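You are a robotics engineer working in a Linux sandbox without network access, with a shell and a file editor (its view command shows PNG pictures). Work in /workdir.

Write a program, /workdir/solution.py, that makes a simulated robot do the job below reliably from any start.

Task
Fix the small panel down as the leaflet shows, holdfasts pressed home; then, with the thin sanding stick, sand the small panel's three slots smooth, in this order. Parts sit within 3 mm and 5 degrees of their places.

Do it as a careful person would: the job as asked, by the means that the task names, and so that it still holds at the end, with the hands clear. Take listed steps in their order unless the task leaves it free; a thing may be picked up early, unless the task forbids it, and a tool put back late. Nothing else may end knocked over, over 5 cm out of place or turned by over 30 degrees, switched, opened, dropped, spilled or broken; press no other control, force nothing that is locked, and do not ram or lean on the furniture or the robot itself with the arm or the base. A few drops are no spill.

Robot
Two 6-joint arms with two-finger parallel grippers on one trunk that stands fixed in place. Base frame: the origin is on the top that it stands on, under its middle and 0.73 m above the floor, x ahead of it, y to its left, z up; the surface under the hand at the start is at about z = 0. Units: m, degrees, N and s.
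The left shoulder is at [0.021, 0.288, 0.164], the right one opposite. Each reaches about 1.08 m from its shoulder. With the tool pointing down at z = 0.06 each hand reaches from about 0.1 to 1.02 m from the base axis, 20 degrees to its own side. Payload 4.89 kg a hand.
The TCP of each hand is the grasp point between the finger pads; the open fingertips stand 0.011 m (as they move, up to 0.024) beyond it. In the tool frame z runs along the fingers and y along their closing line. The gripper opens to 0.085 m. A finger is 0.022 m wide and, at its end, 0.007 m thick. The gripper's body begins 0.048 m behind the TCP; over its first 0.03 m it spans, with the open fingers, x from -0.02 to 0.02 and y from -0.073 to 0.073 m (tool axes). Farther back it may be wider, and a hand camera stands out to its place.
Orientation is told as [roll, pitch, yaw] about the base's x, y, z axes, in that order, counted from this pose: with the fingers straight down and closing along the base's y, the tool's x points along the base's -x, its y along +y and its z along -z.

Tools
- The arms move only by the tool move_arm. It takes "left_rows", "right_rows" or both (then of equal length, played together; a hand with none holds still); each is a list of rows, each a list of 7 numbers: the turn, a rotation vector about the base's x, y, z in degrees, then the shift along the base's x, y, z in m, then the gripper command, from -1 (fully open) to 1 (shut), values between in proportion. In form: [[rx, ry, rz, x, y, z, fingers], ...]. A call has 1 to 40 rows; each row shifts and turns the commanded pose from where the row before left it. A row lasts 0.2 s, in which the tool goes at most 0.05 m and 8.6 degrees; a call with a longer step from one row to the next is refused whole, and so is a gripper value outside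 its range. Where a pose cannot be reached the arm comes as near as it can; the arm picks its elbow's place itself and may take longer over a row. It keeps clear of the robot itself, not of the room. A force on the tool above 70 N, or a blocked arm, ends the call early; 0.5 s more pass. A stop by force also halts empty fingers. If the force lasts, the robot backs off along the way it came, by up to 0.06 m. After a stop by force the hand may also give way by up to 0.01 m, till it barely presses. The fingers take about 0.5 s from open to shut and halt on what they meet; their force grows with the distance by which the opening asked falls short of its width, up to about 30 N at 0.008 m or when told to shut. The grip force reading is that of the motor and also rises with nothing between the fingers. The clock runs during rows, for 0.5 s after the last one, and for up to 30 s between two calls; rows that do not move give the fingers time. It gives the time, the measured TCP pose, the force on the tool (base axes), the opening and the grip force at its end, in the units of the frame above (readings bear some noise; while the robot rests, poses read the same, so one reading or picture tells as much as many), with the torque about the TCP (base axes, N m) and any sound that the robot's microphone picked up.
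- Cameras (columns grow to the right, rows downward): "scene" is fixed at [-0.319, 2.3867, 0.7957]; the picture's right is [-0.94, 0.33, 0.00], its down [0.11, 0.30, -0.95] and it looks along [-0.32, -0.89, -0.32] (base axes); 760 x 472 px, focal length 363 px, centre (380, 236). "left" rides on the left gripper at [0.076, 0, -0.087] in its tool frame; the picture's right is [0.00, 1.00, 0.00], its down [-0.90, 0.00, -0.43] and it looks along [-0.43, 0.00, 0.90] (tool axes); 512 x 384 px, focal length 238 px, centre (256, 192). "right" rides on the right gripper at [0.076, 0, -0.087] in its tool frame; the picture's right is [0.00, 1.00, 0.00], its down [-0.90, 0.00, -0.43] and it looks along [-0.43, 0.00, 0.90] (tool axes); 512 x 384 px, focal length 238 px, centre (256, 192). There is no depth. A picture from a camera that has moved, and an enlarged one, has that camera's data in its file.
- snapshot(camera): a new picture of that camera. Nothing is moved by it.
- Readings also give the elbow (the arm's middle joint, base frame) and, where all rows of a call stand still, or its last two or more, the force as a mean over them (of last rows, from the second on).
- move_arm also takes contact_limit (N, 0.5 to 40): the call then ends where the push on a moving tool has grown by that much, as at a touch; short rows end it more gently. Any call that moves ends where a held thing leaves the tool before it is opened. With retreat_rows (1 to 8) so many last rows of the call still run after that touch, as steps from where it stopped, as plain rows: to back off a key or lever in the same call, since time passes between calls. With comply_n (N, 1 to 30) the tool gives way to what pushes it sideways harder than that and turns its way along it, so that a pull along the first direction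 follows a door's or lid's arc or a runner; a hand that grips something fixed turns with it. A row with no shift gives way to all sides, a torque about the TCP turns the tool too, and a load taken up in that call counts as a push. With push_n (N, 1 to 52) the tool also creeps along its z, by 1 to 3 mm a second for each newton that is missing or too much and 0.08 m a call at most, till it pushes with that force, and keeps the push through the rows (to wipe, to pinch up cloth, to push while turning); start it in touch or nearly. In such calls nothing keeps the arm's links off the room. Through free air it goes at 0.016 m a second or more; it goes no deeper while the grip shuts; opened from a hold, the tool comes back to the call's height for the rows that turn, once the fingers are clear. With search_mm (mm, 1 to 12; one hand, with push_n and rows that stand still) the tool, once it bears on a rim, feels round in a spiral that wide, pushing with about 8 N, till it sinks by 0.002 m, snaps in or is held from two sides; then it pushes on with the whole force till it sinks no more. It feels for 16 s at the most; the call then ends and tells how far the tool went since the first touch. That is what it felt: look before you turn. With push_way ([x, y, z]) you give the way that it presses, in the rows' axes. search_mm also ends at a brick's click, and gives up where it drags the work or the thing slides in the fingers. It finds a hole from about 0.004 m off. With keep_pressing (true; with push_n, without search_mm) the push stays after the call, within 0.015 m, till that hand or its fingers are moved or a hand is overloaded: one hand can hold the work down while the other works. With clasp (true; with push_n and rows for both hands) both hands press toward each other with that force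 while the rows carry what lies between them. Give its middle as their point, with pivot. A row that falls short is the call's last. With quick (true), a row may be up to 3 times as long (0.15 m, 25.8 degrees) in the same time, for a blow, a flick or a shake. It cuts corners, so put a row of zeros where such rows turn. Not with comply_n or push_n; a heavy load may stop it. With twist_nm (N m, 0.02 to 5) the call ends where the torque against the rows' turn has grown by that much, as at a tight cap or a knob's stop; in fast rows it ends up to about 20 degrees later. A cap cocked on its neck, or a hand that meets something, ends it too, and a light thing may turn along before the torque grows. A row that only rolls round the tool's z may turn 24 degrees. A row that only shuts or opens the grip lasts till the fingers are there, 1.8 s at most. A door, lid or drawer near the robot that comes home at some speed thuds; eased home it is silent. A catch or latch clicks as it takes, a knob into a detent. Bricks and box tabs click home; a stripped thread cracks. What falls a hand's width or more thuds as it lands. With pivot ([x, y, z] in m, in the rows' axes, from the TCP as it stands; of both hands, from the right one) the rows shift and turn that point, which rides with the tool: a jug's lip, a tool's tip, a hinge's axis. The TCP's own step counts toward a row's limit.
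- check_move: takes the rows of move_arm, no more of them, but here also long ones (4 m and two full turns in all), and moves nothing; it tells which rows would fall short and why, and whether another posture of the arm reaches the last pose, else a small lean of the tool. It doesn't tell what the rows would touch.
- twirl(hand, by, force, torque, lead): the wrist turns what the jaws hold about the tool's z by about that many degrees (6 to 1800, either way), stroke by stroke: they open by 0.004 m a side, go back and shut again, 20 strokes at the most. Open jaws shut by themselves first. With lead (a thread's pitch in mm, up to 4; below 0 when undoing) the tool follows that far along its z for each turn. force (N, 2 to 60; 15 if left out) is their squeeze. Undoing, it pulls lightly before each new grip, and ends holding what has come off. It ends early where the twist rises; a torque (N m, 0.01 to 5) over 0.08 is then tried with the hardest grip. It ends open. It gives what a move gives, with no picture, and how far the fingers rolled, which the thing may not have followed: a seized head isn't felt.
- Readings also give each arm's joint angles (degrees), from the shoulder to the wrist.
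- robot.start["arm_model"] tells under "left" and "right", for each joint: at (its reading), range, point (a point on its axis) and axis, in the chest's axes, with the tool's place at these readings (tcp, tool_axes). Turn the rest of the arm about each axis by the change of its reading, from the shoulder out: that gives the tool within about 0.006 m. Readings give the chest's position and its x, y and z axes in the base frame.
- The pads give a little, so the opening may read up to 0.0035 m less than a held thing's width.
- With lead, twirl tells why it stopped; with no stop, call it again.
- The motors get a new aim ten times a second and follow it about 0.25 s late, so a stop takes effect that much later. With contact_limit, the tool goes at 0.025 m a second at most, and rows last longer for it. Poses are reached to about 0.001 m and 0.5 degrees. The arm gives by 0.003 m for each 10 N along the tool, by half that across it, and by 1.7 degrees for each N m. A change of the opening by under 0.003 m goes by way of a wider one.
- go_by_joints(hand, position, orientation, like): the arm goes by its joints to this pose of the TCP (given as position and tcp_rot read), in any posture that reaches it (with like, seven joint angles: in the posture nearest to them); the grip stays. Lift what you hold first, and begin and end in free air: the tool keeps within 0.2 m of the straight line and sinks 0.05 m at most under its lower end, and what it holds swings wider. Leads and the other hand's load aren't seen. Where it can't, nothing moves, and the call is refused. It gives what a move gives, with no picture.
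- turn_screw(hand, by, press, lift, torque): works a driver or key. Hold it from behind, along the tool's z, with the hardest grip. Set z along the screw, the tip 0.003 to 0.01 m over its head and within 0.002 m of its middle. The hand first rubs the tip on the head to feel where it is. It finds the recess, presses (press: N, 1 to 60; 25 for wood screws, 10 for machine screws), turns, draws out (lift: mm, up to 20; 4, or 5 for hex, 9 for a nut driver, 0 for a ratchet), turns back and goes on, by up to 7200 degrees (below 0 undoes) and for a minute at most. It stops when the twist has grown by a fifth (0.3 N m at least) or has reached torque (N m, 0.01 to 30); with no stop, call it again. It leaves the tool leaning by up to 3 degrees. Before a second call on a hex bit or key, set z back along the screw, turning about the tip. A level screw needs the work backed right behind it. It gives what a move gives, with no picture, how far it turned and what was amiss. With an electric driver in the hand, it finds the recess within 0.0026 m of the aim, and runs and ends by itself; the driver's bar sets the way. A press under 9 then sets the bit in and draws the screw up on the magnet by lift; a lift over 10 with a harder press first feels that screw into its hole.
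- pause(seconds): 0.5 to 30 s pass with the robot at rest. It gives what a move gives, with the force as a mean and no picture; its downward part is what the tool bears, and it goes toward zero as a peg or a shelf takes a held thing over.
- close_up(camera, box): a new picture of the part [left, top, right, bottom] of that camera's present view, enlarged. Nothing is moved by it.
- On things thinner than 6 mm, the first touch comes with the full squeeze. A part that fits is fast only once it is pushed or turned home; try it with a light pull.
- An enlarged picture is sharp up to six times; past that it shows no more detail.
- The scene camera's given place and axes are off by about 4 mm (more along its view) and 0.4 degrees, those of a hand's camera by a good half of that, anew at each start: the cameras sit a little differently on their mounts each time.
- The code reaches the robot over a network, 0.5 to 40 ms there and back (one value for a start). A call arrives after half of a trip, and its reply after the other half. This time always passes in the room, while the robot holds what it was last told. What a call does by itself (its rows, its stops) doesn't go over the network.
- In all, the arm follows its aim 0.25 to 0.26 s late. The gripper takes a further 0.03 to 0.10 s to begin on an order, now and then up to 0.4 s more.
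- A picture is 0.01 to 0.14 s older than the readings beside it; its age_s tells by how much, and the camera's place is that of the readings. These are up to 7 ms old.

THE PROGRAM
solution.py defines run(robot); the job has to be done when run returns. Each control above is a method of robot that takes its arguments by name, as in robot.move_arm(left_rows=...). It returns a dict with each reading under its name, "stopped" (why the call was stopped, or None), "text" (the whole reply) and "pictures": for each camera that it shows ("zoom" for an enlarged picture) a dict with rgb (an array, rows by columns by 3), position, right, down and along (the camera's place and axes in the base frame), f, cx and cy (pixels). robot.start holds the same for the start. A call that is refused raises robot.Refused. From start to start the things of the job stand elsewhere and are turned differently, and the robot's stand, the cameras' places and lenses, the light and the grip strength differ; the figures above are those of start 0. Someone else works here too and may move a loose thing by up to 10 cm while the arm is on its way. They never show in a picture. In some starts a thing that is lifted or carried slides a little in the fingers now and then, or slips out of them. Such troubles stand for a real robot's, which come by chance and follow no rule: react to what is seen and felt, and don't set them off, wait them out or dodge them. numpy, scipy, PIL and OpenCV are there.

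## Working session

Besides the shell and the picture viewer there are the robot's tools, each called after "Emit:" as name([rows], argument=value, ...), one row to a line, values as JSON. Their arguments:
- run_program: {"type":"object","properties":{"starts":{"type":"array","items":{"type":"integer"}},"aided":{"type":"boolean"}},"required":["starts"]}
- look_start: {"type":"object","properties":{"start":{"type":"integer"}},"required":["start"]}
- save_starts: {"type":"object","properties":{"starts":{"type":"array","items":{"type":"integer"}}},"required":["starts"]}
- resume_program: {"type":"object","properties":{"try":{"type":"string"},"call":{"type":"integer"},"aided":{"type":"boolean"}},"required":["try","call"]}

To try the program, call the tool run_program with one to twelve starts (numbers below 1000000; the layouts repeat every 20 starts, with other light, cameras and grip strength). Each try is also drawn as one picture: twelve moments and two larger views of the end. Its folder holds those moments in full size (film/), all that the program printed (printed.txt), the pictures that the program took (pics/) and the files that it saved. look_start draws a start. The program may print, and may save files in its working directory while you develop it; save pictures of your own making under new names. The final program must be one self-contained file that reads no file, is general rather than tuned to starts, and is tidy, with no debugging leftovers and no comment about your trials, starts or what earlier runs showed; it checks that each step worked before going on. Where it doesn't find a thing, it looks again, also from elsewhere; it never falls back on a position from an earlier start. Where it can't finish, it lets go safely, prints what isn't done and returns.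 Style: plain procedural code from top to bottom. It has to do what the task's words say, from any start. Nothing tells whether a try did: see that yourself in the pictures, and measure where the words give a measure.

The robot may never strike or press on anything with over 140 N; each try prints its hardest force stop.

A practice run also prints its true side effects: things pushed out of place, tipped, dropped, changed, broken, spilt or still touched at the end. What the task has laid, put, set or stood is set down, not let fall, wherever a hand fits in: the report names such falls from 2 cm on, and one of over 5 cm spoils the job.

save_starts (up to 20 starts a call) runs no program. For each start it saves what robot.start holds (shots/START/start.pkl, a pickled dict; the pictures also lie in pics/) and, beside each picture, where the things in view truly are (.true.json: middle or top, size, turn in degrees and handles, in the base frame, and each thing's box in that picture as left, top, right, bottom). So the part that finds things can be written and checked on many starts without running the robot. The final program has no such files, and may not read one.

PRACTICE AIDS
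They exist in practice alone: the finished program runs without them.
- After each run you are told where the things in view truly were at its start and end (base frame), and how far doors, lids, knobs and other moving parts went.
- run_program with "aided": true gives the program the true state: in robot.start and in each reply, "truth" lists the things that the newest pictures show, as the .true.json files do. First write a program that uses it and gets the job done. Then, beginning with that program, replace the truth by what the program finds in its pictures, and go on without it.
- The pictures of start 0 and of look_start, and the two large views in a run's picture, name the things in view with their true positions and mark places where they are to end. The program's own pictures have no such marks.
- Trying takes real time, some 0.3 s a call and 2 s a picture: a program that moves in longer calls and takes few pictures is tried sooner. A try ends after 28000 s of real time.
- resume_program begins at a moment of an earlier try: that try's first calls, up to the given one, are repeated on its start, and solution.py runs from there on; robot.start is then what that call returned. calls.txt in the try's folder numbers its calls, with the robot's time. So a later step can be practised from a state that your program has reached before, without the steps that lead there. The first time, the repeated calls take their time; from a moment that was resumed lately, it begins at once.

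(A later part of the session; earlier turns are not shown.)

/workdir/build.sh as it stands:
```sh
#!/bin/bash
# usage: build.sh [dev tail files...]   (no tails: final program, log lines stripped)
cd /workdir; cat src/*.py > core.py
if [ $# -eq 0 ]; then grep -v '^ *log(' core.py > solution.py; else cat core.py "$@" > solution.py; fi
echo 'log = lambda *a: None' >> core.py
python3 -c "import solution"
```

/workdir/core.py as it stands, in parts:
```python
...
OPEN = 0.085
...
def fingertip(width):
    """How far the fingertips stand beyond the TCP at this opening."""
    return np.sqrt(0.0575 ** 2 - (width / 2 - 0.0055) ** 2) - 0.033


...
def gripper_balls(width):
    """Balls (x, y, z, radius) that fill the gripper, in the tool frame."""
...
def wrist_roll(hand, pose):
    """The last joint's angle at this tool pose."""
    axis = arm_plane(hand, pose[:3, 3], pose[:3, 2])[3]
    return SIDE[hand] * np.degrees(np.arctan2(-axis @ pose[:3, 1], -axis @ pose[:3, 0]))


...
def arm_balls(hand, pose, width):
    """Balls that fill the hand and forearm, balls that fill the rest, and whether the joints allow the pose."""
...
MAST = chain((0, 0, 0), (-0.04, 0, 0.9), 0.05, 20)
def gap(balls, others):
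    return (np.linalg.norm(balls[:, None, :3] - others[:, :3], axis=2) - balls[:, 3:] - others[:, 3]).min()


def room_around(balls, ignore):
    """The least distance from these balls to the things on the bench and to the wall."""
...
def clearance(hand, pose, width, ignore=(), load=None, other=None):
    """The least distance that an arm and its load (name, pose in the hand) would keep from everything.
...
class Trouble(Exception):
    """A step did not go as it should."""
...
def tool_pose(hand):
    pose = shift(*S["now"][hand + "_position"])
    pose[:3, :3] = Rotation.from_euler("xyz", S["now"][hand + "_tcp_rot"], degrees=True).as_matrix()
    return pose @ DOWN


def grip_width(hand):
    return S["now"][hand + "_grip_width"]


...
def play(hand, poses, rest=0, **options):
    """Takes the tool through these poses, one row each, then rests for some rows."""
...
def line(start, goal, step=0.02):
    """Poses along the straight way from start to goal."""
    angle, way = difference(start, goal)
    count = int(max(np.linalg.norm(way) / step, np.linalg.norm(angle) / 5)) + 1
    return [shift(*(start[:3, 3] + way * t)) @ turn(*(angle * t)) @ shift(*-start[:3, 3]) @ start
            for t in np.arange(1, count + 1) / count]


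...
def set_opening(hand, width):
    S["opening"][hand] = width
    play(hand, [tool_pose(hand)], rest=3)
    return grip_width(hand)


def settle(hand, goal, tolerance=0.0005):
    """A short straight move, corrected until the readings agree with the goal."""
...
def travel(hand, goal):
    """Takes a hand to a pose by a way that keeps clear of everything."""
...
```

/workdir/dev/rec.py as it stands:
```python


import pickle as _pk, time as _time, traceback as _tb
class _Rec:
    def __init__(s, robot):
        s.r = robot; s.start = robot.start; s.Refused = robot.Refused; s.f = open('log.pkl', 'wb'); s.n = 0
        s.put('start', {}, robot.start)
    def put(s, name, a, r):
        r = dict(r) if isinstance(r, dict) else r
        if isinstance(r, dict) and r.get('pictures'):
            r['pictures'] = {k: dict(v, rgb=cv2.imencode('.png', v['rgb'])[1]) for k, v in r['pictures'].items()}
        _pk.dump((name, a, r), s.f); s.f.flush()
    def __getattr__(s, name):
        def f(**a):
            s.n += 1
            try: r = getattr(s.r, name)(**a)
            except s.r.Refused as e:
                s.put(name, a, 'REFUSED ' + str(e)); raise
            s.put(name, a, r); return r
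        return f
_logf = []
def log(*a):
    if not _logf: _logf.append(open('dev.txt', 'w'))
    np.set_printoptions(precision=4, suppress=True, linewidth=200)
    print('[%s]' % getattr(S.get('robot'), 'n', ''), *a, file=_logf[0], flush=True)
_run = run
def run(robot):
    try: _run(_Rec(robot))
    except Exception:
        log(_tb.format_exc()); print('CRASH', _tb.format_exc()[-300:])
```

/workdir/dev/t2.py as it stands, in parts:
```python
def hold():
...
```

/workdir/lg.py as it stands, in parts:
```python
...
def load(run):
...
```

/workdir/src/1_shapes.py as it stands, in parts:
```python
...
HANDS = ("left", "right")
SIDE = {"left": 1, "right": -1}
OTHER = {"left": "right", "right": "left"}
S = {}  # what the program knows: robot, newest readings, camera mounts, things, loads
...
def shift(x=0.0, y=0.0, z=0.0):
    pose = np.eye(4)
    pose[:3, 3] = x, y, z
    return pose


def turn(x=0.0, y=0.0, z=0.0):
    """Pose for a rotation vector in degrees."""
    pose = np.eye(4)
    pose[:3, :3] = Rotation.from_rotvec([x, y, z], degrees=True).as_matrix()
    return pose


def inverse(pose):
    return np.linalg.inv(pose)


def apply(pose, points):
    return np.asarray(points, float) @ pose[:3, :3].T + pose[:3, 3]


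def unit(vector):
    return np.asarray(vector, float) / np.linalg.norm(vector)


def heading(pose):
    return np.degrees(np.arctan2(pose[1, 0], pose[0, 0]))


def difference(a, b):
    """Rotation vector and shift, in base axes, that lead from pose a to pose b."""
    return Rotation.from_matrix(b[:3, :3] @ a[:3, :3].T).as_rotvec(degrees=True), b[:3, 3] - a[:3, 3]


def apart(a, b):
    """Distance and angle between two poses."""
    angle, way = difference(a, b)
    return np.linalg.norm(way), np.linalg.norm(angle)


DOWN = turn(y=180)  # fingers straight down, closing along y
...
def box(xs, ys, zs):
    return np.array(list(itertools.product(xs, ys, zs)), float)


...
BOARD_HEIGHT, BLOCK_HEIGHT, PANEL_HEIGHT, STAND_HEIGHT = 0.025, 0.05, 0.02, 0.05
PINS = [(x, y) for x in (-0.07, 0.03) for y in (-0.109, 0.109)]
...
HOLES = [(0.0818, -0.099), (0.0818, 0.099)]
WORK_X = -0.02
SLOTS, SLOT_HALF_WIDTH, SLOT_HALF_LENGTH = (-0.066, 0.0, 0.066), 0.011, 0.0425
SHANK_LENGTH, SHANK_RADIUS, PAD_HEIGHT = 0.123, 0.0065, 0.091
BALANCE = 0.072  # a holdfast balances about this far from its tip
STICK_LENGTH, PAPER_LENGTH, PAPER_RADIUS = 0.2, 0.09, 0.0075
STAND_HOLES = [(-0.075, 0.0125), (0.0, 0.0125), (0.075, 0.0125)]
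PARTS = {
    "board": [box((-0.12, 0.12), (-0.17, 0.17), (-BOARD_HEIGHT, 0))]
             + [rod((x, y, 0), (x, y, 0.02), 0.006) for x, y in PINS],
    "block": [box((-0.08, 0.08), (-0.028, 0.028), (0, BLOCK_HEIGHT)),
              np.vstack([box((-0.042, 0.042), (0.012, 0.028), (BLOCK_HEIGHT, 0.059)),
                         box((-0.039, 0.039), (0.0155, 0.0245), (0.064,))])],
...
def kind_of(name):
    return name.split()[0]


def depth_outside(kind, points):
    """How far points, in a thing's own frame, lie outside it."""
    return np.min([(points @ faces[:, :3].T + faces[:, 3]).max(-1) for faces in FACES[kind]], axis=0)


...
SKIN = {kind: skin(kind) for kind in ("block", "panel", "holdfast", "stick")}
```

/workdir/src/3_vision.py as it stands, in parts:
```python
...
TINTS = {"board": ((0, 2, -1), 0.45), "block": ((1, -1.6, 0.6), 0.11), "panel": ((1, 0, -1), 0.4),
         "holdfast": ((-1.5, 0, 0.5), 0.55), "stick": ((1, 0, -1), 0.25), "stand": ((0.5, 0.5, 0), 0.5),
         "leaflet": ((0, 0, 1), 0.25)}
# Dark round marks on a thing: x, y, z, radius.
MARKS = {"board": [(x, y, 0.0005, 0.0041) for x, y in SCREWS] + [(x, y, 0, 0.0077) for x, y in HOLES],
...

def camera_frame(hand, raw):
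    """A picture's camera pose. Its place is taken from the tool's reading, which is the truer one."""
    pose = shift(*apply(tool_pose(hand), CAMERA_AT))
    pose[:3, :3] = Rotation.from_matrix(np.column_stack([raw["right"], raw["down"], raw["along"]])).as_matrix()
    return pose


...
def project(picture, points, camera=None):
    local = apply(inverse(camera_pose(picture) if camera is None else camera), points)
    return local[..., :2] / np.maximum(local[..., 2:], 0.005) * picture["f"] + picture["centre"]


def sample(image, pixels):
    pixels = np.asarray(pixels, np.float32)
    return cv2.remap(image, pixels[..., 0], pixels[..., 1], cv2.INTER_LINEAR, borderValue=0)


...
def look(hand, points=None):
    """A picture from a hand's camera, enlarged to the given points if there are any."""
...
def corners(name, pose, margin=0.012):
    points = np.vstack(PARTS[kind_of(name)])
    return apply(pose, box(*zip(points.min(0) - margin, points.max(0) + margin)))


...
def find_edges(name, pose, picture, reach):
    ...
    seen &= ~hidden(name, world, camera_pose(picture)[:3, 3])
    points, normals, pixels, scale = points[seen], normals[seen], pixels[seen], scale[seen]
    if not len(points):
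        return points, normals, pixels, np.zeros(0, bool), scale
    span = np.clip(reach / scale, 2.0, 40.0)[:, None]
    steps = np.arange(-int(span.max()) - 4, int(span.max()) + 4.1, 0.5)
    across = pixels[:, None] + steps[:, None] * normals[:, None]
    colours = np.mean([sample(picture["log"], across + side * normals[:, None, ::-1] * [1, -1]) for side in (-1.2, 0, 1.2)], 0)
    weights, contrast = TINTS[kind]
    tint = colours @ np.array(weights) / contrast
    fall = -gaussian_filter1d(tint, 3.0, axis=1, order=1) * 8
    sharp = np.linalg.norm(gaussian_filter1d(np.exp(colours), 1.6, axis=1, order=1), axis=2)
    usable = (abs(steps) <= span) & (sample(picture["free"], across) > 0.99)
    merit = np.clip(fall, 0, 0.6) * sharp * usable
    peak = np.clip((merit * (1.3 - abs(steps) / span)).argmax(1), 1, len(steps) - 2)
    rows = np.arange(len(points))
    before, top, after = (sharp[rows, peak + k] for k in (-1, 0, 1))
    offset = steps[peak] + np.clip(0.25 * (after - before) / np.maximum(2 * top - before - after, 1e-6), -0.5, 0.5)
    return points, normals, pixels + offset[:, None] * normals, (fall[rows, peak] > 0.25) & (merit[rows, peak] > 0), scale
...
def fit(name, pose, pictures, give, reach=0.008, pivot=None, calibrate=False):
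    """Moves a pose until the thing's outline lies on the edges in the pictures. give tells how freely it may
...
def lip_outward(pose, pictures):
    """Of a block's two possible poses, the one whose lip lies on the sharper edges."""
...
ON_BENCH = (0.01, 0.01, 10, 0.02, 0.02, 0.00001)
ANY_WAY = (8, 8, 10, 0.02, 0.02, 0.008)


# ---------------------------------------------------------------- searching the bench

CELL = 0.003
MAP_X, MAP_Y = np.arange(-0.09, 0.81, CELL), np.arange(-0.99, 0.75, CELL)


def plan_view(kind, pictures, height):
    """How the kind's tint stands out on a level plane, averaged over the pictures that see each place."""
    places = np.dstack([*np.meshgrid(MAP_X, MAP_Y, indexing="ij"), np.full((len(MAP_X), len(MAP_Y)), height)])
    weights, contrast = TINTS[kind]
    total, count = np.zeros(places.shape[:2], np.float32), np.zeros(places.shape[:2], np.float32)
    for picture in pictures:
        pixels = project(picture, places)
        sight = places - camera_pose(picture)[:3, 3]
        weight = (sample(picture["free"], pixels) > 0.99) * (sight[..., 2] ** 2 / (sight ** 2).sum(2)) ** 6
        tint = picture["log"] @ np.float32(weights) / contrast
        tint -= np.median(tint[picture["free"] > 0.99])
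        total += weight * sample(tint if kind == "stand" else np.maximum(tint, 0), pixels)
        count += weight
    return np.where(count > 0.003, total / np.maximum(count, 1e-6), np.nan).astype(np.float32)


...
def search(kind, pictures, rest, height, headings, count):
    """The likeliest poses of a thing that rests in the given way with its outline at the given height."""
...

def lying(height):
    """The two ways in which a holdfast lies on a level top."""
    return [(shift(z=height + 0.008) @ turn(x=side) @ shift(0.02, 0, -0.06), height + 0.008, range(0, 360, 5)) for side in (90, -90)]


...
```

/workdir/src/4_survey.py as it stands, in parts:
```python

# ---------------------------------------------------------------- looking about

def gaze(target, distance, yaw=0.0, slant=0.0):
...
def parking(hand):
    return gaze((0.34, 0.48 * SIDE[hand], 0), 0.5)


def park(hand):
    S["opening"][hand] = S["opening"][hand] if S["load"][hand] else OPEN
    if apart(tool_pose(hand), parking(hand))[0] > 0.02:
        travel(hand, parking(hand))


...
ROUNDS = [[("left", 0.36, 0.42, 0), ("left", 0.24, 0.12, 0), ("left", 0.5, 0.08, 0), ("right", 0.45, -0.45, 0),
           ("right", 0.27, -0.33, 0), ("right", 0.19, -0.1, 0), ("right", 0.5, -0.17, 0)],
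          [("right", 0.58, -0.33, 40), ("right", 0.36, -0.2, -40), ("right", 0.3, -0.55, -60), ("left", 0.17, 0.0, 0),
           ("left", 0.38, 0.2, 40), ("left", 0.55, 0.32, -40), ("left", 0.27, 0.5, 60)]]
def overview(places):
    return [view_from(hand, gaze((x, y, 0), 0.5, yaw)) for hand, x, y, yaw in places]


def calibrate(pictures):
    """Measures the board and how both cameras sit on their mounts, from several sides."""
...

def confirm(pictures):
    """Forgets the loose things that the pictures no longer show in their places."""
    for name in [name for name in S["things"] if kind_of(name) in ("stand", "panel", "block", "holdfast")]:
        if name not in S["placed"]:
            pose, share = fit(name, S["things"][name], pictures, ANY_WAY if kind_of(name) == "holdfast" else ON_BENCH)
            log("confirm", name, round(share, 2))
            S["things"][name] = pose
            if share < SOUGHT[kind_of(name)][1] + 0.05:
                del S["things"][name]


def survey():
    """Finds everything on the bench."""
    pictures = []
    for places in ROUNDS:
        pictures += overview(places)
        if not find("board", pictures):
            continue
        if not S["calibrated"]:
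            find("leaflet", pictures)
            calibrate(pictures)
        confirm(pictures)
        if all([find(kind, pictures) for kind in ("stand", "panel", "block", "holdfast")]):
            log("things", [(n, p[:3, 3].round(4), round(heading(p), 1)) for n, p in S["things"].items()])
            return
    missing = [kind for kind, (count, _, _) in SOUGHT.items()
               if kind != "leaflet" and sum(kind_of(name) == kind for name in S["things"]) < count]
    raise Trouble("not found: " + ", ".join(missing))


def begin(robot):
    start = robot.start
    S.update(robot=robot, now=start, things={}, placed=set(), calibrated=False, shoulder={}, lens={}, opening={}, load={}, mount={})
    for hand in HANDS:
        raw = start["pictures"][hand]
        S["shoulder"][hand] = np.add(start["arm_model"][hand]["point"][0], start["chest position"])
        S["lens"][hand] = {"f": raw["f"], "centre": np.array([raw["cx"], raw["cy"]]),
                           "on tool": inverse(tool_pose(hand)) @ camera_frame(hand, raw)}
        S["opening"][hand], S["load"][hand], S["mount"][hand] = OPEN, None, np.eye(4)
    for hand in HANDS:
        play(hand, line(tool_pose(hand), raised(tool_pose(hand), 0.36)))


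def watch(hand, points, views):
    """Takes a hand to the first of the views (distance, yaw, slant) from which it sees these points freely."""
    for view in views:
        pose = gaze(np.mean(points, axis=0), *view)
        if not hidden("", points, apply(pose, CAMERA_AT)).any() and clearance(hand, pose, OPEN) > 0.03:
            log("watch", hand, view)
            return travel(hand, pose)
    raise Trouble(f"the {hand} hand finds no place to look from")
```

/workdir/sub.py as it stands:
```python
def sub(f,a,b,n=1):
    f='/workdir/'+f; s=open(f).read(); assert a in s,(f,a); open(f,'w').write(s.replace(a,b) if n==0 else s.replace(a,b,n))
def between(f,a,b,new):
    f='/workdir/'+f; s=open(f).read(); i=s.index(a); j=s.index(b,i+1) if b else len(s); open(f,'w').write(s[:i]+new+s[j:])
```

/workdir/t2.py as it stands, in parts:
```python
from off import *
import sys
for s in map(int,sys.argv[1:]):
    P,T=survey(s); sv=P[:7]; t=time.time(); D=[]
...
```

View /workdir/v/a.png

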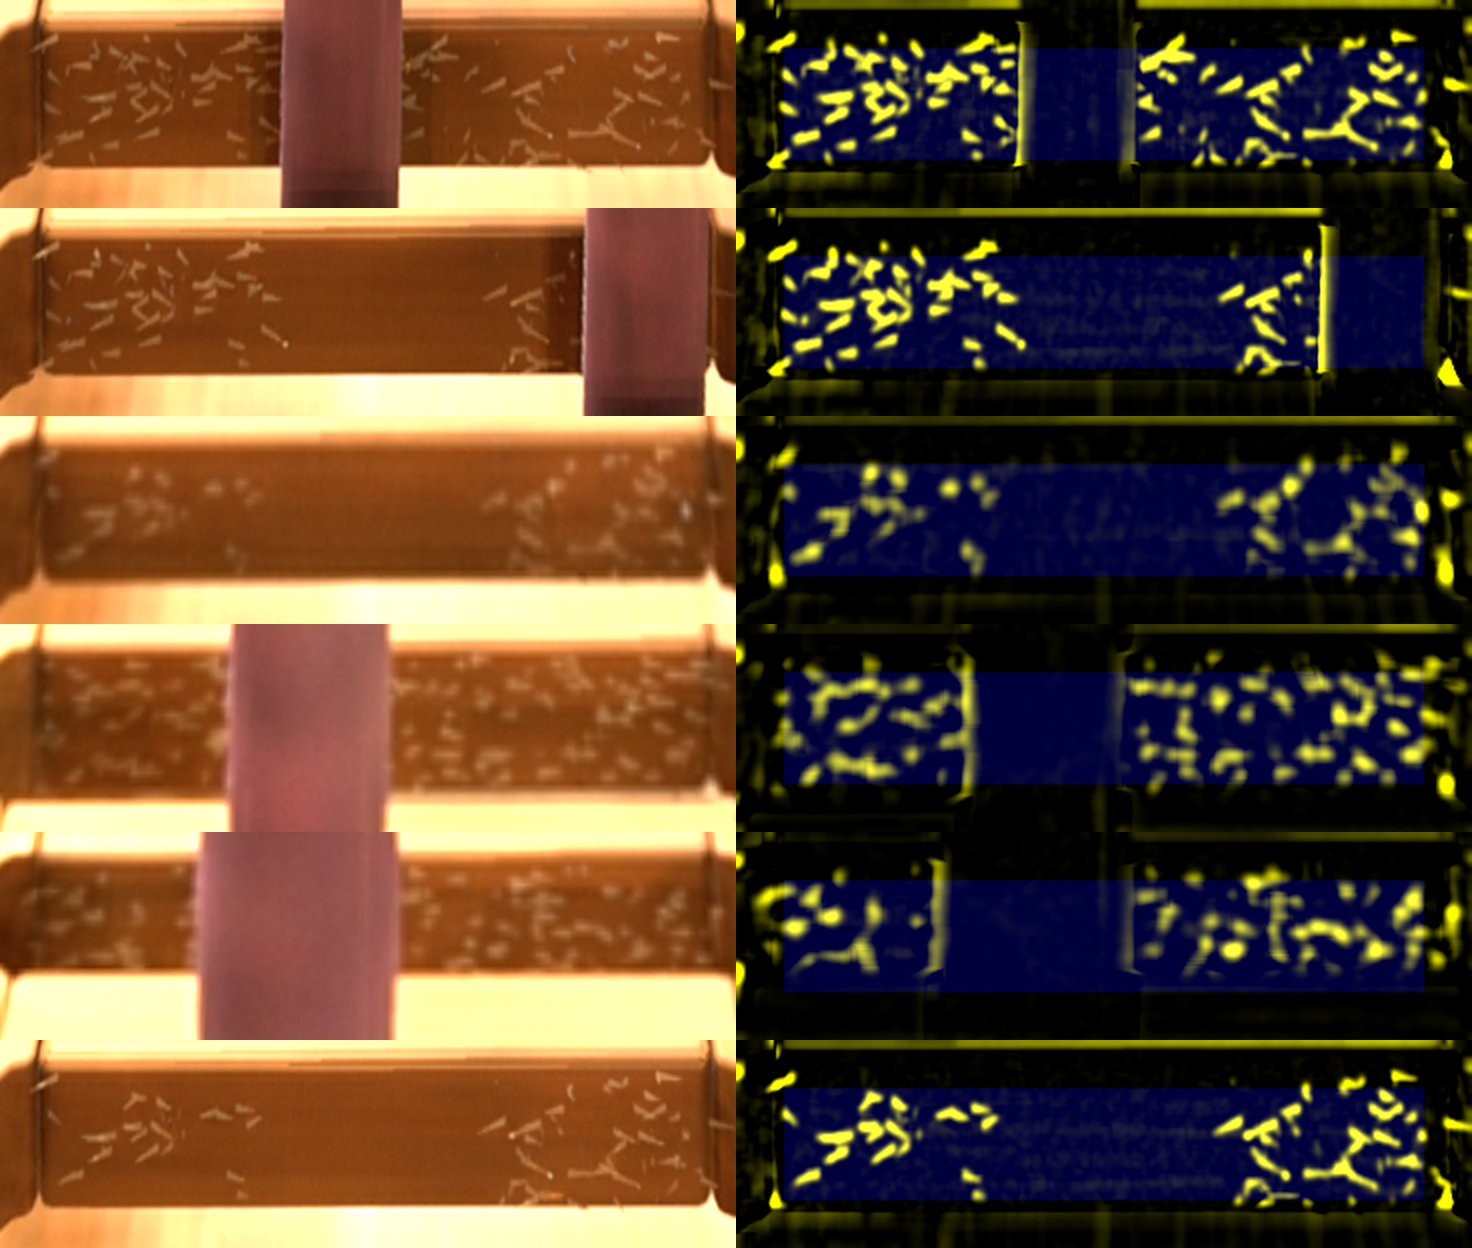

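```bash
cd /workdir; cp -r src src_old1; python3 - <<'E'
from sub import *
# ---- vision
sub('src/3_vision.py','''         "leaflet": ((0, 0, 1), 0.25)}
''','''         "paper": ((1, -1.6, 0.6), 0.3), "leaflet": ((0, 0, 1), 0.25)}
''')
sub('src/3_vision.py','''    weights, contrast = TINTS[kind]
    tint = colours @ np.array(weights) / contrast
''','''    tint = tint_of(kind, colours)
    if kind == "stick":
        tint = np.where(points[:, 2:] < PAPER_LENGTH + 0.0005, tint_of("paper", colours), tint)
''')
sub('src/3_vision.py','''def camera_frame(hand, raw):''','''def tint_of(kind, colours):
    weights, contrast = TINTS[kind]
    return colours @ np.float32(weights) / contrast


def camera_frame(hand, raw):''')
sub('src/3_vision.py','''    weights, contrast = TINTS[kind]
    total, count''','''    total, count''')
sub('src/3_vision.py','''tint = picture["log"] @ np.float32(weights) / contrast''','''tint = tint_of(kind, picture["log"])''')
sub('src/3_vision.py','''ANY_WAY = (8, 8, 10, 0.02, 0.02, 0.008)
''','''ANY_WAY = (8, 8, 10, 0.02, 0.02, 0.008)


def upright(pose, within=3.0):
    return pose[2, 2] > np.cos(np.radians(within))


def freedom(kind, pose):
    """How a thing may differ from a pose: a thing that stands flat can only slide and turn."""
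    if kind == "stick" and upright(pose):
        return 1, 1, 3, 0.003, 0.003, 0.0005
    return ON_BENCH if kind != "holdfast" and upright(pose, 0.5) else ANY_WAY
''')
between('src/3_vision.py','def lying(height):',None,'''def lying(kind, height):
    """The ways in which a holdfast or the stick lies on a level top: pose, outline height and headings."""
    middle = {"holdfast": shift(0.02, 0, -0.06), "stick": shift(z=-0.1)}[kind]
    turns = {"holdfast": (turn(x=90), turn(x=-90)), "stick": (turn(y=90),)}[kind]
    return [(shift(z=height + 0.008) @ way @ middle, height + 0.008, range(0, 360, 5)) for way in turns]


PANEL_TOP = BOARD_HEIGHT + BLOCK_HEIGHT + PANEL_HEIGHT
# For each kind: how many there may be, the least agreement, and its ways to rest, the usual ones first.
SOUGHT = {"board": (1, 0.5, [[(shift(z=BOARD_HEIGHT), BOARD_HEIGHT, range(-30, 31, 3))]]),
          "leaflet": (2, 0.45, [[(np.eye(4), 0.0, range(-30, 31, 3))]]),
          "stand": (1, 0.5, [[(np.eye(4), STAND_HEIGHT, range(0, 360, 4))]]),
          "panel": (1, 0.55, [[(shift(z=z), z + PANEL_HEIGHT, range(0, 180, 3))] for z in (0, 0.03, 0.075)]),
          "block": (2, 0.5, [[(shift(z=z), z + BLOCK_HEIGHT, range(0, 180, 5))] for z in (0, 0.025, 0.04)]),
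          "holdfast": (2, 0.6, [lying("holdfast", 0) + lying("holdfast", BOARD_HEIGHT), lying("holdfast", PANEL_TOP)]),
          "stick": (1, 0.5, [lying("stick", z) for z in (0, BOARD_HEIGHT, PANEL_TOP)])}
LOOSE_KINDS = ("stand", "panel", "block", "holdfast", "stick")


def stick_home(stand):
    return stand @ shift(*STAND_HOLES[0], 0.008) @ turn(z=90)


def refit(name, pose, pictures):
    kind = kind_of(name)
    pivot = pose if kind == "stick" and upright(pose) else None
    return fit(name, pose, pictures, freedom(kind, pose), pivot=pivot)


def overlap(kind, pose, other_kind, other_pose):
    """How deep a thing would stand inside another."""
    points = SKIN[kind] if kind in SKIN else np.vstack([PARTS[kind][0], PARTS[kind][0].mean(0)])
    return -depth_outside(other_kind, apply(inverse(other_pose) @ pose, points)).min()


def taken(kind, pose, depth):
    """Whether a known thing fills this place. Pins, holdfasts and the stick may stand in holes."""
    drilled = {"block": "board", "holdfast": "board", "stick": "stand"}.get(kind) if upright(pose, 10) else None
    return any(overlap(kind, pose, kind_of(name), there) > depth for name, there in S["things"].items() if name != drilled)


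def guesses(kind, pictures):
    """Batches of poses in which a thing may be, the likeliest first."""
    if kind == "stick" and "stand" in S["things"]:
        yield [stick_home(S["things"]["stand"])]
    for rests in SOUGHT[kind][2]:
        found = sorted((guess for rest in rests for guess in search(kind, pictures, *rest, 14)), key=lambda guess: -guess[0])
        yield [pose for _, pose in found if not taken(kind, pose, 0.018)][:8 if kind in ("holdfast", "leaflet") else 4]


def find(kind, pictures):
    """Seeks the things of a kind that aren't known yet. Tells whether all are known then."""
    wanted, least, _ = SOUGHT[kind]
    missing = [name for name in [kind, kind + " 2"][:wanted] if name not in S["things"]]
    for batch in guesses(kind, pictures) if missing else ():
        results = [refit(missing[0], pose, pictures) for pose in batch]
        if kind == "stand" and not S["stick taken"]:
            results = [(pose, np.sqrt(share * refit("stick", stick_home(pose), pictures)[1])) for pose, share in results]
        for pose, share in sorted(results, key=lambda result: -result[1]):
            log("  guess", kind, round(share, 2), taken(kind, pose, 0.004), corners(kind, pose).mean(0))
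            if missing and share > least and not taken(kind, pose, 0.004):
                S["things"][missing.pop(0)] = lip_outward(pose, pictures) if kind == "block" else pose
        if not missing:
            break
    return not missing
''')
sub('src/3_vision.py','''def plan_view(kind, pictures, height):''','''def plan_view(kind, pictures, height):''')
# ---- survey
between('src/4_survey.py','def confirm(pictures):','def begin','''def confirm(pictures):
    """Measures the loose things anew, and forgets those that the pictures no longer show."""
    for name, known in list(S["things"].items()):
        kind = kind_of(name)
        if kind in LOOSE_KINDS and name not in S["fast"] and not (kind == "block" and not loose("panel") and "panel" in S["things"]):
            pose, share = refit(name, known, pictures)
            log("confirm", name, round(share, 2), apart(pose, known))
            if share < SOUGHT[kind][1] + 0.05:
                del S["things"][name]
            elif not in_place(name) or apart(pose, known)[0] > 0.004:
                S["things"][name] = pose


def survey():
    """Finds everything on the bench."""
    pictures = []
    for places in ROUNDS:
        pictures += overview(places)
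        if not find("board", pictures):
            continue
        if not S["calibrated"]:
            find("leaflet", pictures)
            calibrate(pictures)
        confirm(pictures)
        if all([find(kind, pictures) for kind in LOOSE_KINDS]):
            log("things", [(n, p[:3, 3].round(4), round(heading(p), 1), round(np.degrees(np.arccos(min(p[2, 2], 1))))) for n, p in S["things"].items()])
            return
    missing = [kind for kind in ("board",) + LOOSE_KINDS if len(named(kind)) < SOUGHT[kind][0]]
    raise Trouble("not found: " + ", ".join(missing))


''')
sub('src/4_survey.py','''placed=set(), calibrated=False, shoulder={}, lens={}, opening={}, load={}, mount={})''','''fast=set(), calibrated=False, shoulder={}, lens={}, opening={}, load={}, mount={})
    S["stick taken"], S["rough"] = False, list(itertools.product(SLOTS, (-1, 1)))''')
sub('src/4_survey.py','''# ---------------------------------------------------------------- looking about
''','''# ---------------------------------------------------------------- where things belong

def named(kind):
    return [name for name in S["things"] if kind_of(name) == kind]


def work_frame():
    """The pose of the panel when it lies on the blocks."""
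    return S["things"]["board"] @ shift(WORK_X, 0, BLOCK_HEIGHT)


def seats(kind):
    """The poses in which a part belongs on the board."""
    if kind == "block":
        return [work_frame() @ turn(z=angle) @ shift(0, PINS[1][1], -BLOCK_HEIGHT) for angle in (0, 180)]
    if kind == "panel":
        return [work_frame() @ turn(z=angle) for angle in (0, 180)]
    return [S["things"]["board"] @ shift(x, y, BLOCK_HEIGHT + PANEL_HEIGHT - PAD_HEIGHT) for x, y in HOLES]


def sits_at(pose, seat):
    return np.less(apart(pose, seat), (0.003, 4)).all()


def in_place(name):
    kind = kind_of(name)
    return kind in ("block", "panel", "holdfast") and any(sits_at(S["things"][name], seat) for seat in seats(kind))


def loose(kind):
    return [name for name in named(kind) if not in_place(name)]


def free_seats(kind):
    filled = [S["things"][name] for name in named(kind) if in_place(name)]
    return [seat for seat in seats(kind) if all(apart(seat, pose)[0] > 0.02 for pose in filled)]


def over_board(name):
    """Whether any of a thing is on or over the board."""
    points = apply(inverse(S["things"]["board"]) @ S["things"][name], SKIN[kind_of(name)])
    return ((abs(points[:, :2]) < PARTS["board"][0].max(0)[:2] - 0.003).all(1) & (points[:, 2] > -0.005)).any()


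# ---------------------------------------------------------------- looking about
''')
E
cat > src/5_handling.py <<'E'


# ---------------------------------------------------------------- choosing a grip

HOVER = 0.09
WIDTH = {"block": 0.056, "panel": 0.044, "holdfast": 0.013, "stick": 0.015}
# Holdfasts and the stick are used hanging from the fingers, held by the head.
HEAD_GRASP = {"holdfast": shift(-0.004, 0, 0.12) @ DOWN, "stick": shift(z=0.158) @ DOWN}
HEAD_OPENING = 0.036


def can_pass(kind, grasp):
    """Whether a hand with this grasp leaves the other room to take the thing by its head."""
    hands = [gripper_balls(0.03), gripper_balls(HEAD_OPENING)]
    for balls, pose in zip(hands, (grasp, HEAD_GRASP[kind])):
        balls[:, :3] = apply(pose, balls[:, :3])
    return min(gap(a[a[:, 3] > 0.01], b) for a, b in (hands, hands[::-1])) > 0.006 and gap(*hands) > 0.002


def grasps(name):
    """Ways to hold a thing: tool pose in its frame, opening beforehand, and how awkward each is."""
    kind, pose = kind_of(name), S["things"][name]
    for flip, tilt in itertools.product((0, 180), (0, 15, -15, 30, -30, 45, -45, 58, -58)):
        hand = turn(z=flip) @ turn(y=tilt) @ DOWN
        corner = 0.011 * np.sin(np.radians(abs(tilt)))
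        if kind == "block":
            for x, opening in itertools.product((0, 0.02, -0.02, 0.04, -0.04), (0.074, 0.064)):
                yield shift(x, 0, 0.047) @ hand, opening, abs(tilt) / 30 + abs(x) * 30 + (opening < 0.07)
        elif kind == "panel":
            for y in (-0.033, 0.033) if abs(tilt) <= 30 else ():
                yield shift(0, y, 0.003 + corner) @ hand @ shift(z=-fingertip(WIDTH[kind])), 0.054, abs(tilt) / 15
        elif upright(pose, 40):
            if abs(tilt) <= 15 and (kind == "stick" or flip == 0):
                yield HEAD_GRASP[kind] @ inverse(DOWN) @ hand, HEAD_OPENING, abs(tilt) / 5
        else:
            across = unit(np.cross(pose[2, :3], [0, 0, 1]))
            level = np.eye(4)
            level[:3, :3] = np.column_stack([[0, 0, 1], across, np.cross([0, 0, 1], across)])
            for off, opening, lean in itertools.product((0, -0.006, 0.005, -0.014), (0.034, 0.023), (0, 10, -10)):
                tip = shift(z=BALANCE[kind] + off) @ level @ turn(x=lean) @ shift(z=corner - 0.0055 + abs(lean) / 5000)
                grasp = tip @ hand @ shift(z=-fingertip(WIDTH[kind]))
                awkward = abs(tilt) / 15 + abs(off) * 200 + (opening < 0.03) + abs(lean) / 4
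                yield grasp, opening, awkward + 2 * (grasp[2, 2] < -0.4)


def hover_over(pose):
    return pose @ shift(z=-HOVER)


def room_to_work(hand, pose, opening, ignore):
    """The room that an arm has at a pose and on its way there, with the other arm parked."""
    other = np.vstack(arm_balls(OTHER[hand], parking(OTHER[hand]), OPEN)[:2])
    room = np.inf
    for there in (pose, pose @ shift(z=-HOVER / 3), hover_over(pose), shift(z=0.06) @ pose):
        if room > 0:
            room = min(room, clearance(hand, there, opening, ignore, other=other))
    return room


def best_grasp(names, targets=(None,)):
    """The roomiest way to take one of the things so that the hand can also bring it to one of the targets:
    its score, and name, hand, grasp, opening and target (None if there is no way)."""
    best, best_score = None, -1.0
    options = [(awkward, name, grasp, opening) for name in names for grasp, opening, awkward in grasps(name)]
    for awkward, name, grasp, opening in sorted(options, key=lambda option: option[0]):
        if 0.02 - 0.004 * awkward < best_score:
            break
        pose = S["things"][name] @ grasp
        for hand in HANDS:
            room_here = room_to_work(hand, pose, opening, [name])
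            for target in targets if room_here > 0.003 else ():
                room = room_here if target is None else min(room_here, room_to_work(hand, target @ grasp, opening, [name]))
                reach = np.linalg.norm(pose[:3, 3] - S["shoulder"][hand])
                strain = abs(wrist_roll(hand, pose)) / 1e5 + reach / 400 + max(reach - 0.68, 0) / 16
                score = min(room, 0.02) - 0.004 * awkward - strain
                if room > 0.003 and score > best_score:
                    best, best_score = (name, hand, grasp, opening, target), score
    log("grasp", best and (best[0], best[1], (S["things"][best[0]] @ best[2])[:3, 2], best[2][:3, 3], best[3]), round(best_score, 4))
    return best_score, best


# ---------------------------------------------------------------- taking and setting down

IN_HAND = (0.5, 6, 0.5, 0.008, 0.0005, 0.005)
BY_THE_SIDE = (5, 6, 0.7, 0.008, 0.0007, 0.004)
BY_THE_HEAD = (0.7, 6, 5, 0.005, 0.0005, 0.005)


def picture_of(hand, name):
    return look(hand, corners(name, S["things"][name], 0.02))


def check_place(name, pictures, give=None):
    """Measures a thing anew near where it was seen before."""
    known = S["things"][name]
    pose, share = fit(name, known, pictures, give) if give else refit(name, known, pictures)
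    log("check", name, round(share, 2), difference(known, pose))
    if share < SOUGHT[kind_of(name)][1] - 0.07:
        raise Trouble(f"the {kind_of(name)} is not where it was")
    S["things"][name] = pose
    return pose


def load_pose(hand):
    return tool_pose(hand) @ S["load"][hand][1]


def check_grip(hand):
    kind = kind_of(S["load"][hand][0])
    if grip_width(hand) < WIDTH[kind] - 0.005:
        raise Trouble(f"the {kind} has slipped out of the fingers")


def guarded(hand, goal, limit=6.0):
    """Goes straight towards the goal until something is touched. Tells how much of the way is left."""
    play(hand, line(tool_pose(hand), goal, 0.005), rest=2, contact_limit=limit)
    return apart(tool_pose(hand), goal)[0]


def straight(hand, goal):
    stopped = play(hand, line(tool_pose(hand), goal, 0.012), rest=2)["stopped"]
    if stopped:
        raise Trouble(f"the {hand} hand was stopped: {stopped}")


def squeeze(hand, name, pose):
    """Shuts the fingers on a thing that has this pose, and checks that they hold it."""
    width = set_opening(hand, 0.0)
    if not -0.005 < width - WIDTH[kind_of(name)] < 0.0045:
        raise Trouble(f"the fingers did not get hold of the {kind_of(name)}")
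    S["load"][hand] = name, inverse(tool_pose(hand)) @ pose
    S["things"].pop(name, None)


def measure_load(hand, give=IN_HAND):
    """Measures how a thing sits in the fingers: with the hand's own camera, a thin one with both cameras."""
    check_grip(hand)
    name, pose = S["load"][hand][0], load_pose(hand)
    pictures, pivot = [look(hand)], tool_pose(hand) @ shift(z=0.015)
    if kind_of(name) in HEAD_GRASP:
        pictures.append(look(OTHER[hand], corners(name, pose, 0.015)))
    fitted, share = fit(name, pose, pictures, give, pivot=pivot)
    for swing in (10, -10, 20, -20) if share < 0.65 else ():
        other = fit(name, pivot @ turn(y=swing) @ inverse(pivot) @ pose, pictures, give, pivot=pivot)
        fitted, share = other if other[1] > share + 0.1 else (fitted, share)
    log("in hand", name, round(share, 2), difference(pose, fitted))
    if share < 0.35:
        raise Trouble(f"the {kind_of(name)} does not sit in the fingers as it should")
    S["load"][hand] = name, inverse(tool_pose(hand)) @ fitted


def take(name, hand, grasp, opening):
    """Goes over a thing, measures it from close by, grips it and lifts it."""
    kind = kind_of(name)
    park(OTHER[hand])
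    S["opening"][hand] = OPEN
    hover = hover_over(S["things"][name] @ grasp)
    pictures = []
    if kind in HEAD_GRASP:
        lookout = max((shift(z=0.05) @ hover @ shift(y=side) for side in (-0.06, 0.06)), key=lambda pose: clearance(hand, pose, OPEN))
        travel(hand, lookout)
        pictures.append(picture_of(hand, name))
    travel(hand, hover)
    lies = kind in HEAD_GRASP and not upright(S["things"][name], 40)
    goal = check_place(name, pictures + [picture_of(hand, name)], (1.5, 1.5, 10, 0.02, 0.02, 0.002) if lies else None) @ grasp
    set_opening(hand, opening)
    settle(hand, hover_over(goal))
    deeper = 0.004 * lies  # a thin thing is gripped as deep as the fingers can go
    if guarded(hand, goal @ shift(z=deeper), 4.0) > deeper + 0.0035:
        raise Trouble(f"the fingers touched something on their way to the {kind}")
    settle(hand, tool_pose(hand) @ shift(z=-0.0012) if S["now"]["stopped"] else goal @ shift(z=deeper))
    share = fit(name, S["things"][name], [look(hand)], (1, 1, 3, 0.004, 0.004, 0.001), 0.004)[1]
    log("before closing", round(share, 2))
    if share < 0.35:
        raise Trouble(f"the {kind} is not between the fingers")
    S["lifted from"] = S["things"][name]
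    squeeze(hand, name, S["things"][name])
    S["stick taken"] |= kind == "stick"
    straight(hand, shift(z=0.055) @ tool_pose(hand))
    check_grip(hand)
    if kind not in HEAD_GRASP:
        measure_load(hand)


def release(hand, opening):
    """Opens the fingers and draws the hand back along them."""
    if S["load"][hand]:
        S["things"][S["load"][hand][0]] = load_pose(hand)
    S["load"][hand] = None
    set_opening(hand, opening)
    straight(hand, hover_over(tool_pose(hand)))


def carry(hand, pose):
    travel(hand, pose @ inverse(S["load"][hand][1]))


def line_up(hand, pose):
    stopped = settle(hand, pose @ inverse(S["load"][hand][1]))["stopped"]
    if stopped:
        raise Trouble(f"the {hand} hand was stopped: {stopped}")


def height_over(hand, target):
    return load_pose(hand)[2, 3] - target[2, 3]


def lower(hand, target, height, limit=10.0):
    """Lets the load down onto its seat from some height above. Tells how far above it the load stays."""
    line_up(hand, shift(z=height) @ target)
    guarded(hand, shift(z=-height - 0.004) @ tool_pose(hand), limit)
    check_grip(hand)
    log("lowered", difference(target, load_pose(hand)))
    return height_over(hand, target)


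def free_spot(hand):
    """The nearest pose at which the hand can lay its load on bare bench, with room all round."""
    name, held = S["load"][hand]
    kind, pose = kind_of(name), load_pose(hand)
    if kind not in HEAD_GRASP:
        rests = [np.eye(4)]
    elif by_the_head(hand):
        rests = [shift(z=0.007) @ turn(y=70) @ turn(z=angle) for angle in (0, 180)]
    else:
        rests = [rest[0] @ turn(z=angle) for rest in lying(kind, 0) for angle in (0, 180)]
        rests = [min(rests, key=lambda rest: (rest @ inverse(held))[2, 2])]
    options = []
    for x, y, angle, rest in itertools.product(np.arange(0.2, 0.51, 0.04), np.arange(-0.48, 0.49, 0.04), range(0, 360, 30), rests):
        spot = shift(x, y) @ turn(z=angle) @ rest
        if abs(y - S["things"]["board"][1, 3]) < 0.5 and np.hypot(x - 0.06, abs(y) - 0.42) > 0.24:
            options.append((apart(pose, spot) @ np.array([1, 0.001]), spot))
    options.sort(key=lambda option: option[0])
    for wanted in (0.06, 0.035, 0.015):
        for _, spot in options:
            points = apply(spot, SKIN[kind][::5]) * [1, 1, 0] + [0, 0, 0.01]
            if (room_around(np.column_stack([points, np.zeros(len(points))]), ()) > wanted
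                    and room_to_work(hand, spot @ inverse(held), WIDTH[kind] + 0.02, ()) > wanted / 4):
                return spot
    raise Trouble(f"there is no room to lay the {kind} down")


def lay_down(hand):
    """Sets the load down on bare bench and lets go of it."""
    spot = free_spot(hand)
    log("lay down", spot[:3, 3])
    park(OTHER[hand])
    carry(hand, shift(z=0.06) @ spot)
    guarded(hand, shift(z=-0.07) @ tool_pose(hand))
    check_grip(hand)
    release(hand, grip_width(hand) + 0.016)


# ---------------------------------------------------------------- from hand to hand

def by_the_head(hand):
    return S["load"][hand][1][2, 2] < -0.9


def meeting_place(giver):
    """A pose for the load at which the other hand can take it by its head: near, low and over bare bench."""
    kind, grasp, taker = kind_of(S["load"][giver][0]), inverse(S["load"][giver][1]), OTHER[giver]
    options = []
    for x, y, z, lean, spin in itertools.product((0.28, 0.35, 0.42), np.arange(-0.3, 0.31, 0.1), (0.15, 0.2, 0.26),
                                                 (0, 25, 50), range(0, 360, 30)):
        pose = shift(x, y, z) @ turn(x=-lean * SIDE[taker]) @ turn(z=spin) @ shift(z=-BALANCE[kind])
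        giving = pose @ grasp
        if giving[1, 2] * SIDE[giver] < -0.3 and giving[2, 2] < 0.05:
            rolls = wrist_roll(giver, giving), wrist_roll(taker, pose @ HEAD_GRASP[kind]), wrist_roll(giver, tool_pose(giver))
            bare = min(room_around(np.array([[x, y, 0.02, 0]]), ()), 0.07)
            effort = (abs(rolls[0] - rolls[2]) + abs(rolls[1])) / 3000 + abs(giving[0, 2]) / 20 + abs(lean - 25) / 1000
            options.append((z + effort + apart(giving, tool_pose(giver))[0] / 10 - 2 * bare, pose))
    for _, pose in sorted(options, key=lambda option: option[0]):
        ways = {giver: (pose @ grasp, WIDTH[kind]), taker: (pose @ HEAD_GRASP[kind], HEAD_OPENING)}
        balls = {hand: np.vstack(arm_balls(hand, *ways[hand])[:2]) for hand in HANDS}
        if all(clearance(hand, hover_over(ways[hand][0]), OPEN, other=balls[OTHER[hand]]) > 0.02
               and clearance(hand, *ways[hand], other=balls[OTHER[hand]][len(gripper_balls(OPEN)):]) > 0.015
               and clearance(hand, *ways[hand], load=S["load"][hand], other=MAST) > 0.03 for hand in HANDS):
            log("meeting", pose[:3, 3], pose[:3, 2], pose[:3, 0])
            return pose
    raise Trouble(f"there is no place to pass the {kind} from hand to hand")


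def hand_over(giver):
    """Passes the load to the other hand, which takes it by its head. Gives that hand."""
    taker, name = OTHER[giver], S["load"][giver][0]
    kind = kind_of(name)
    if not can_pass(kind, inverse(S["load"][giver][1])):
        raise Trouble(f"the {kind} has to be gripped anew")
    carry(giver, meeting_place(giver))
    travel(taker, hover_over(load_pose(giver) @ HEAD_GRASP[kind]))
    measure_load(giver, BY_THE_SIDE)
    goal = load_pose(giver) @ HEAD_GRASP[kind]
    set_opening(taker, HEAD_OPENING)
    settle(taker, hover_over(goal))
    if guarded(taker, goal, 4.0) > 0.004:
        straight(taker, hover_over(goal))
        raise Trouble(f"the fingers touched something on their way to the {kind}'s head")
    settle(taker, goal)
    squeeze(taker, name, load_pose(giver))
    S["load"][giver] = None
    release(giver, 0.05)
    set_opening(giver, OPEN)
    measure_load(taker, BY_THE_HEAD)
    park(giver)
    return taker


def take_by_the_head(names, targets=(None,)):
    """Takes up one of these holdfasts, or the stick, so that it hangs from the fingers. Gives the hand."""
    choice = best_grasp(names, targets if upright(S["things"][names[0]], 40) else (None,))[1]
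    if not choice:
        raise Trouble(f"there is no way to grip the {kind_of(names[0])}")
    hand = choice[1]
    take(*choice[:4])
    return hand if by_the_head(hand) else hand_over(hand)


def watch_load(hand):
    """Brings the other hand's camera to the side of a hanging load."""
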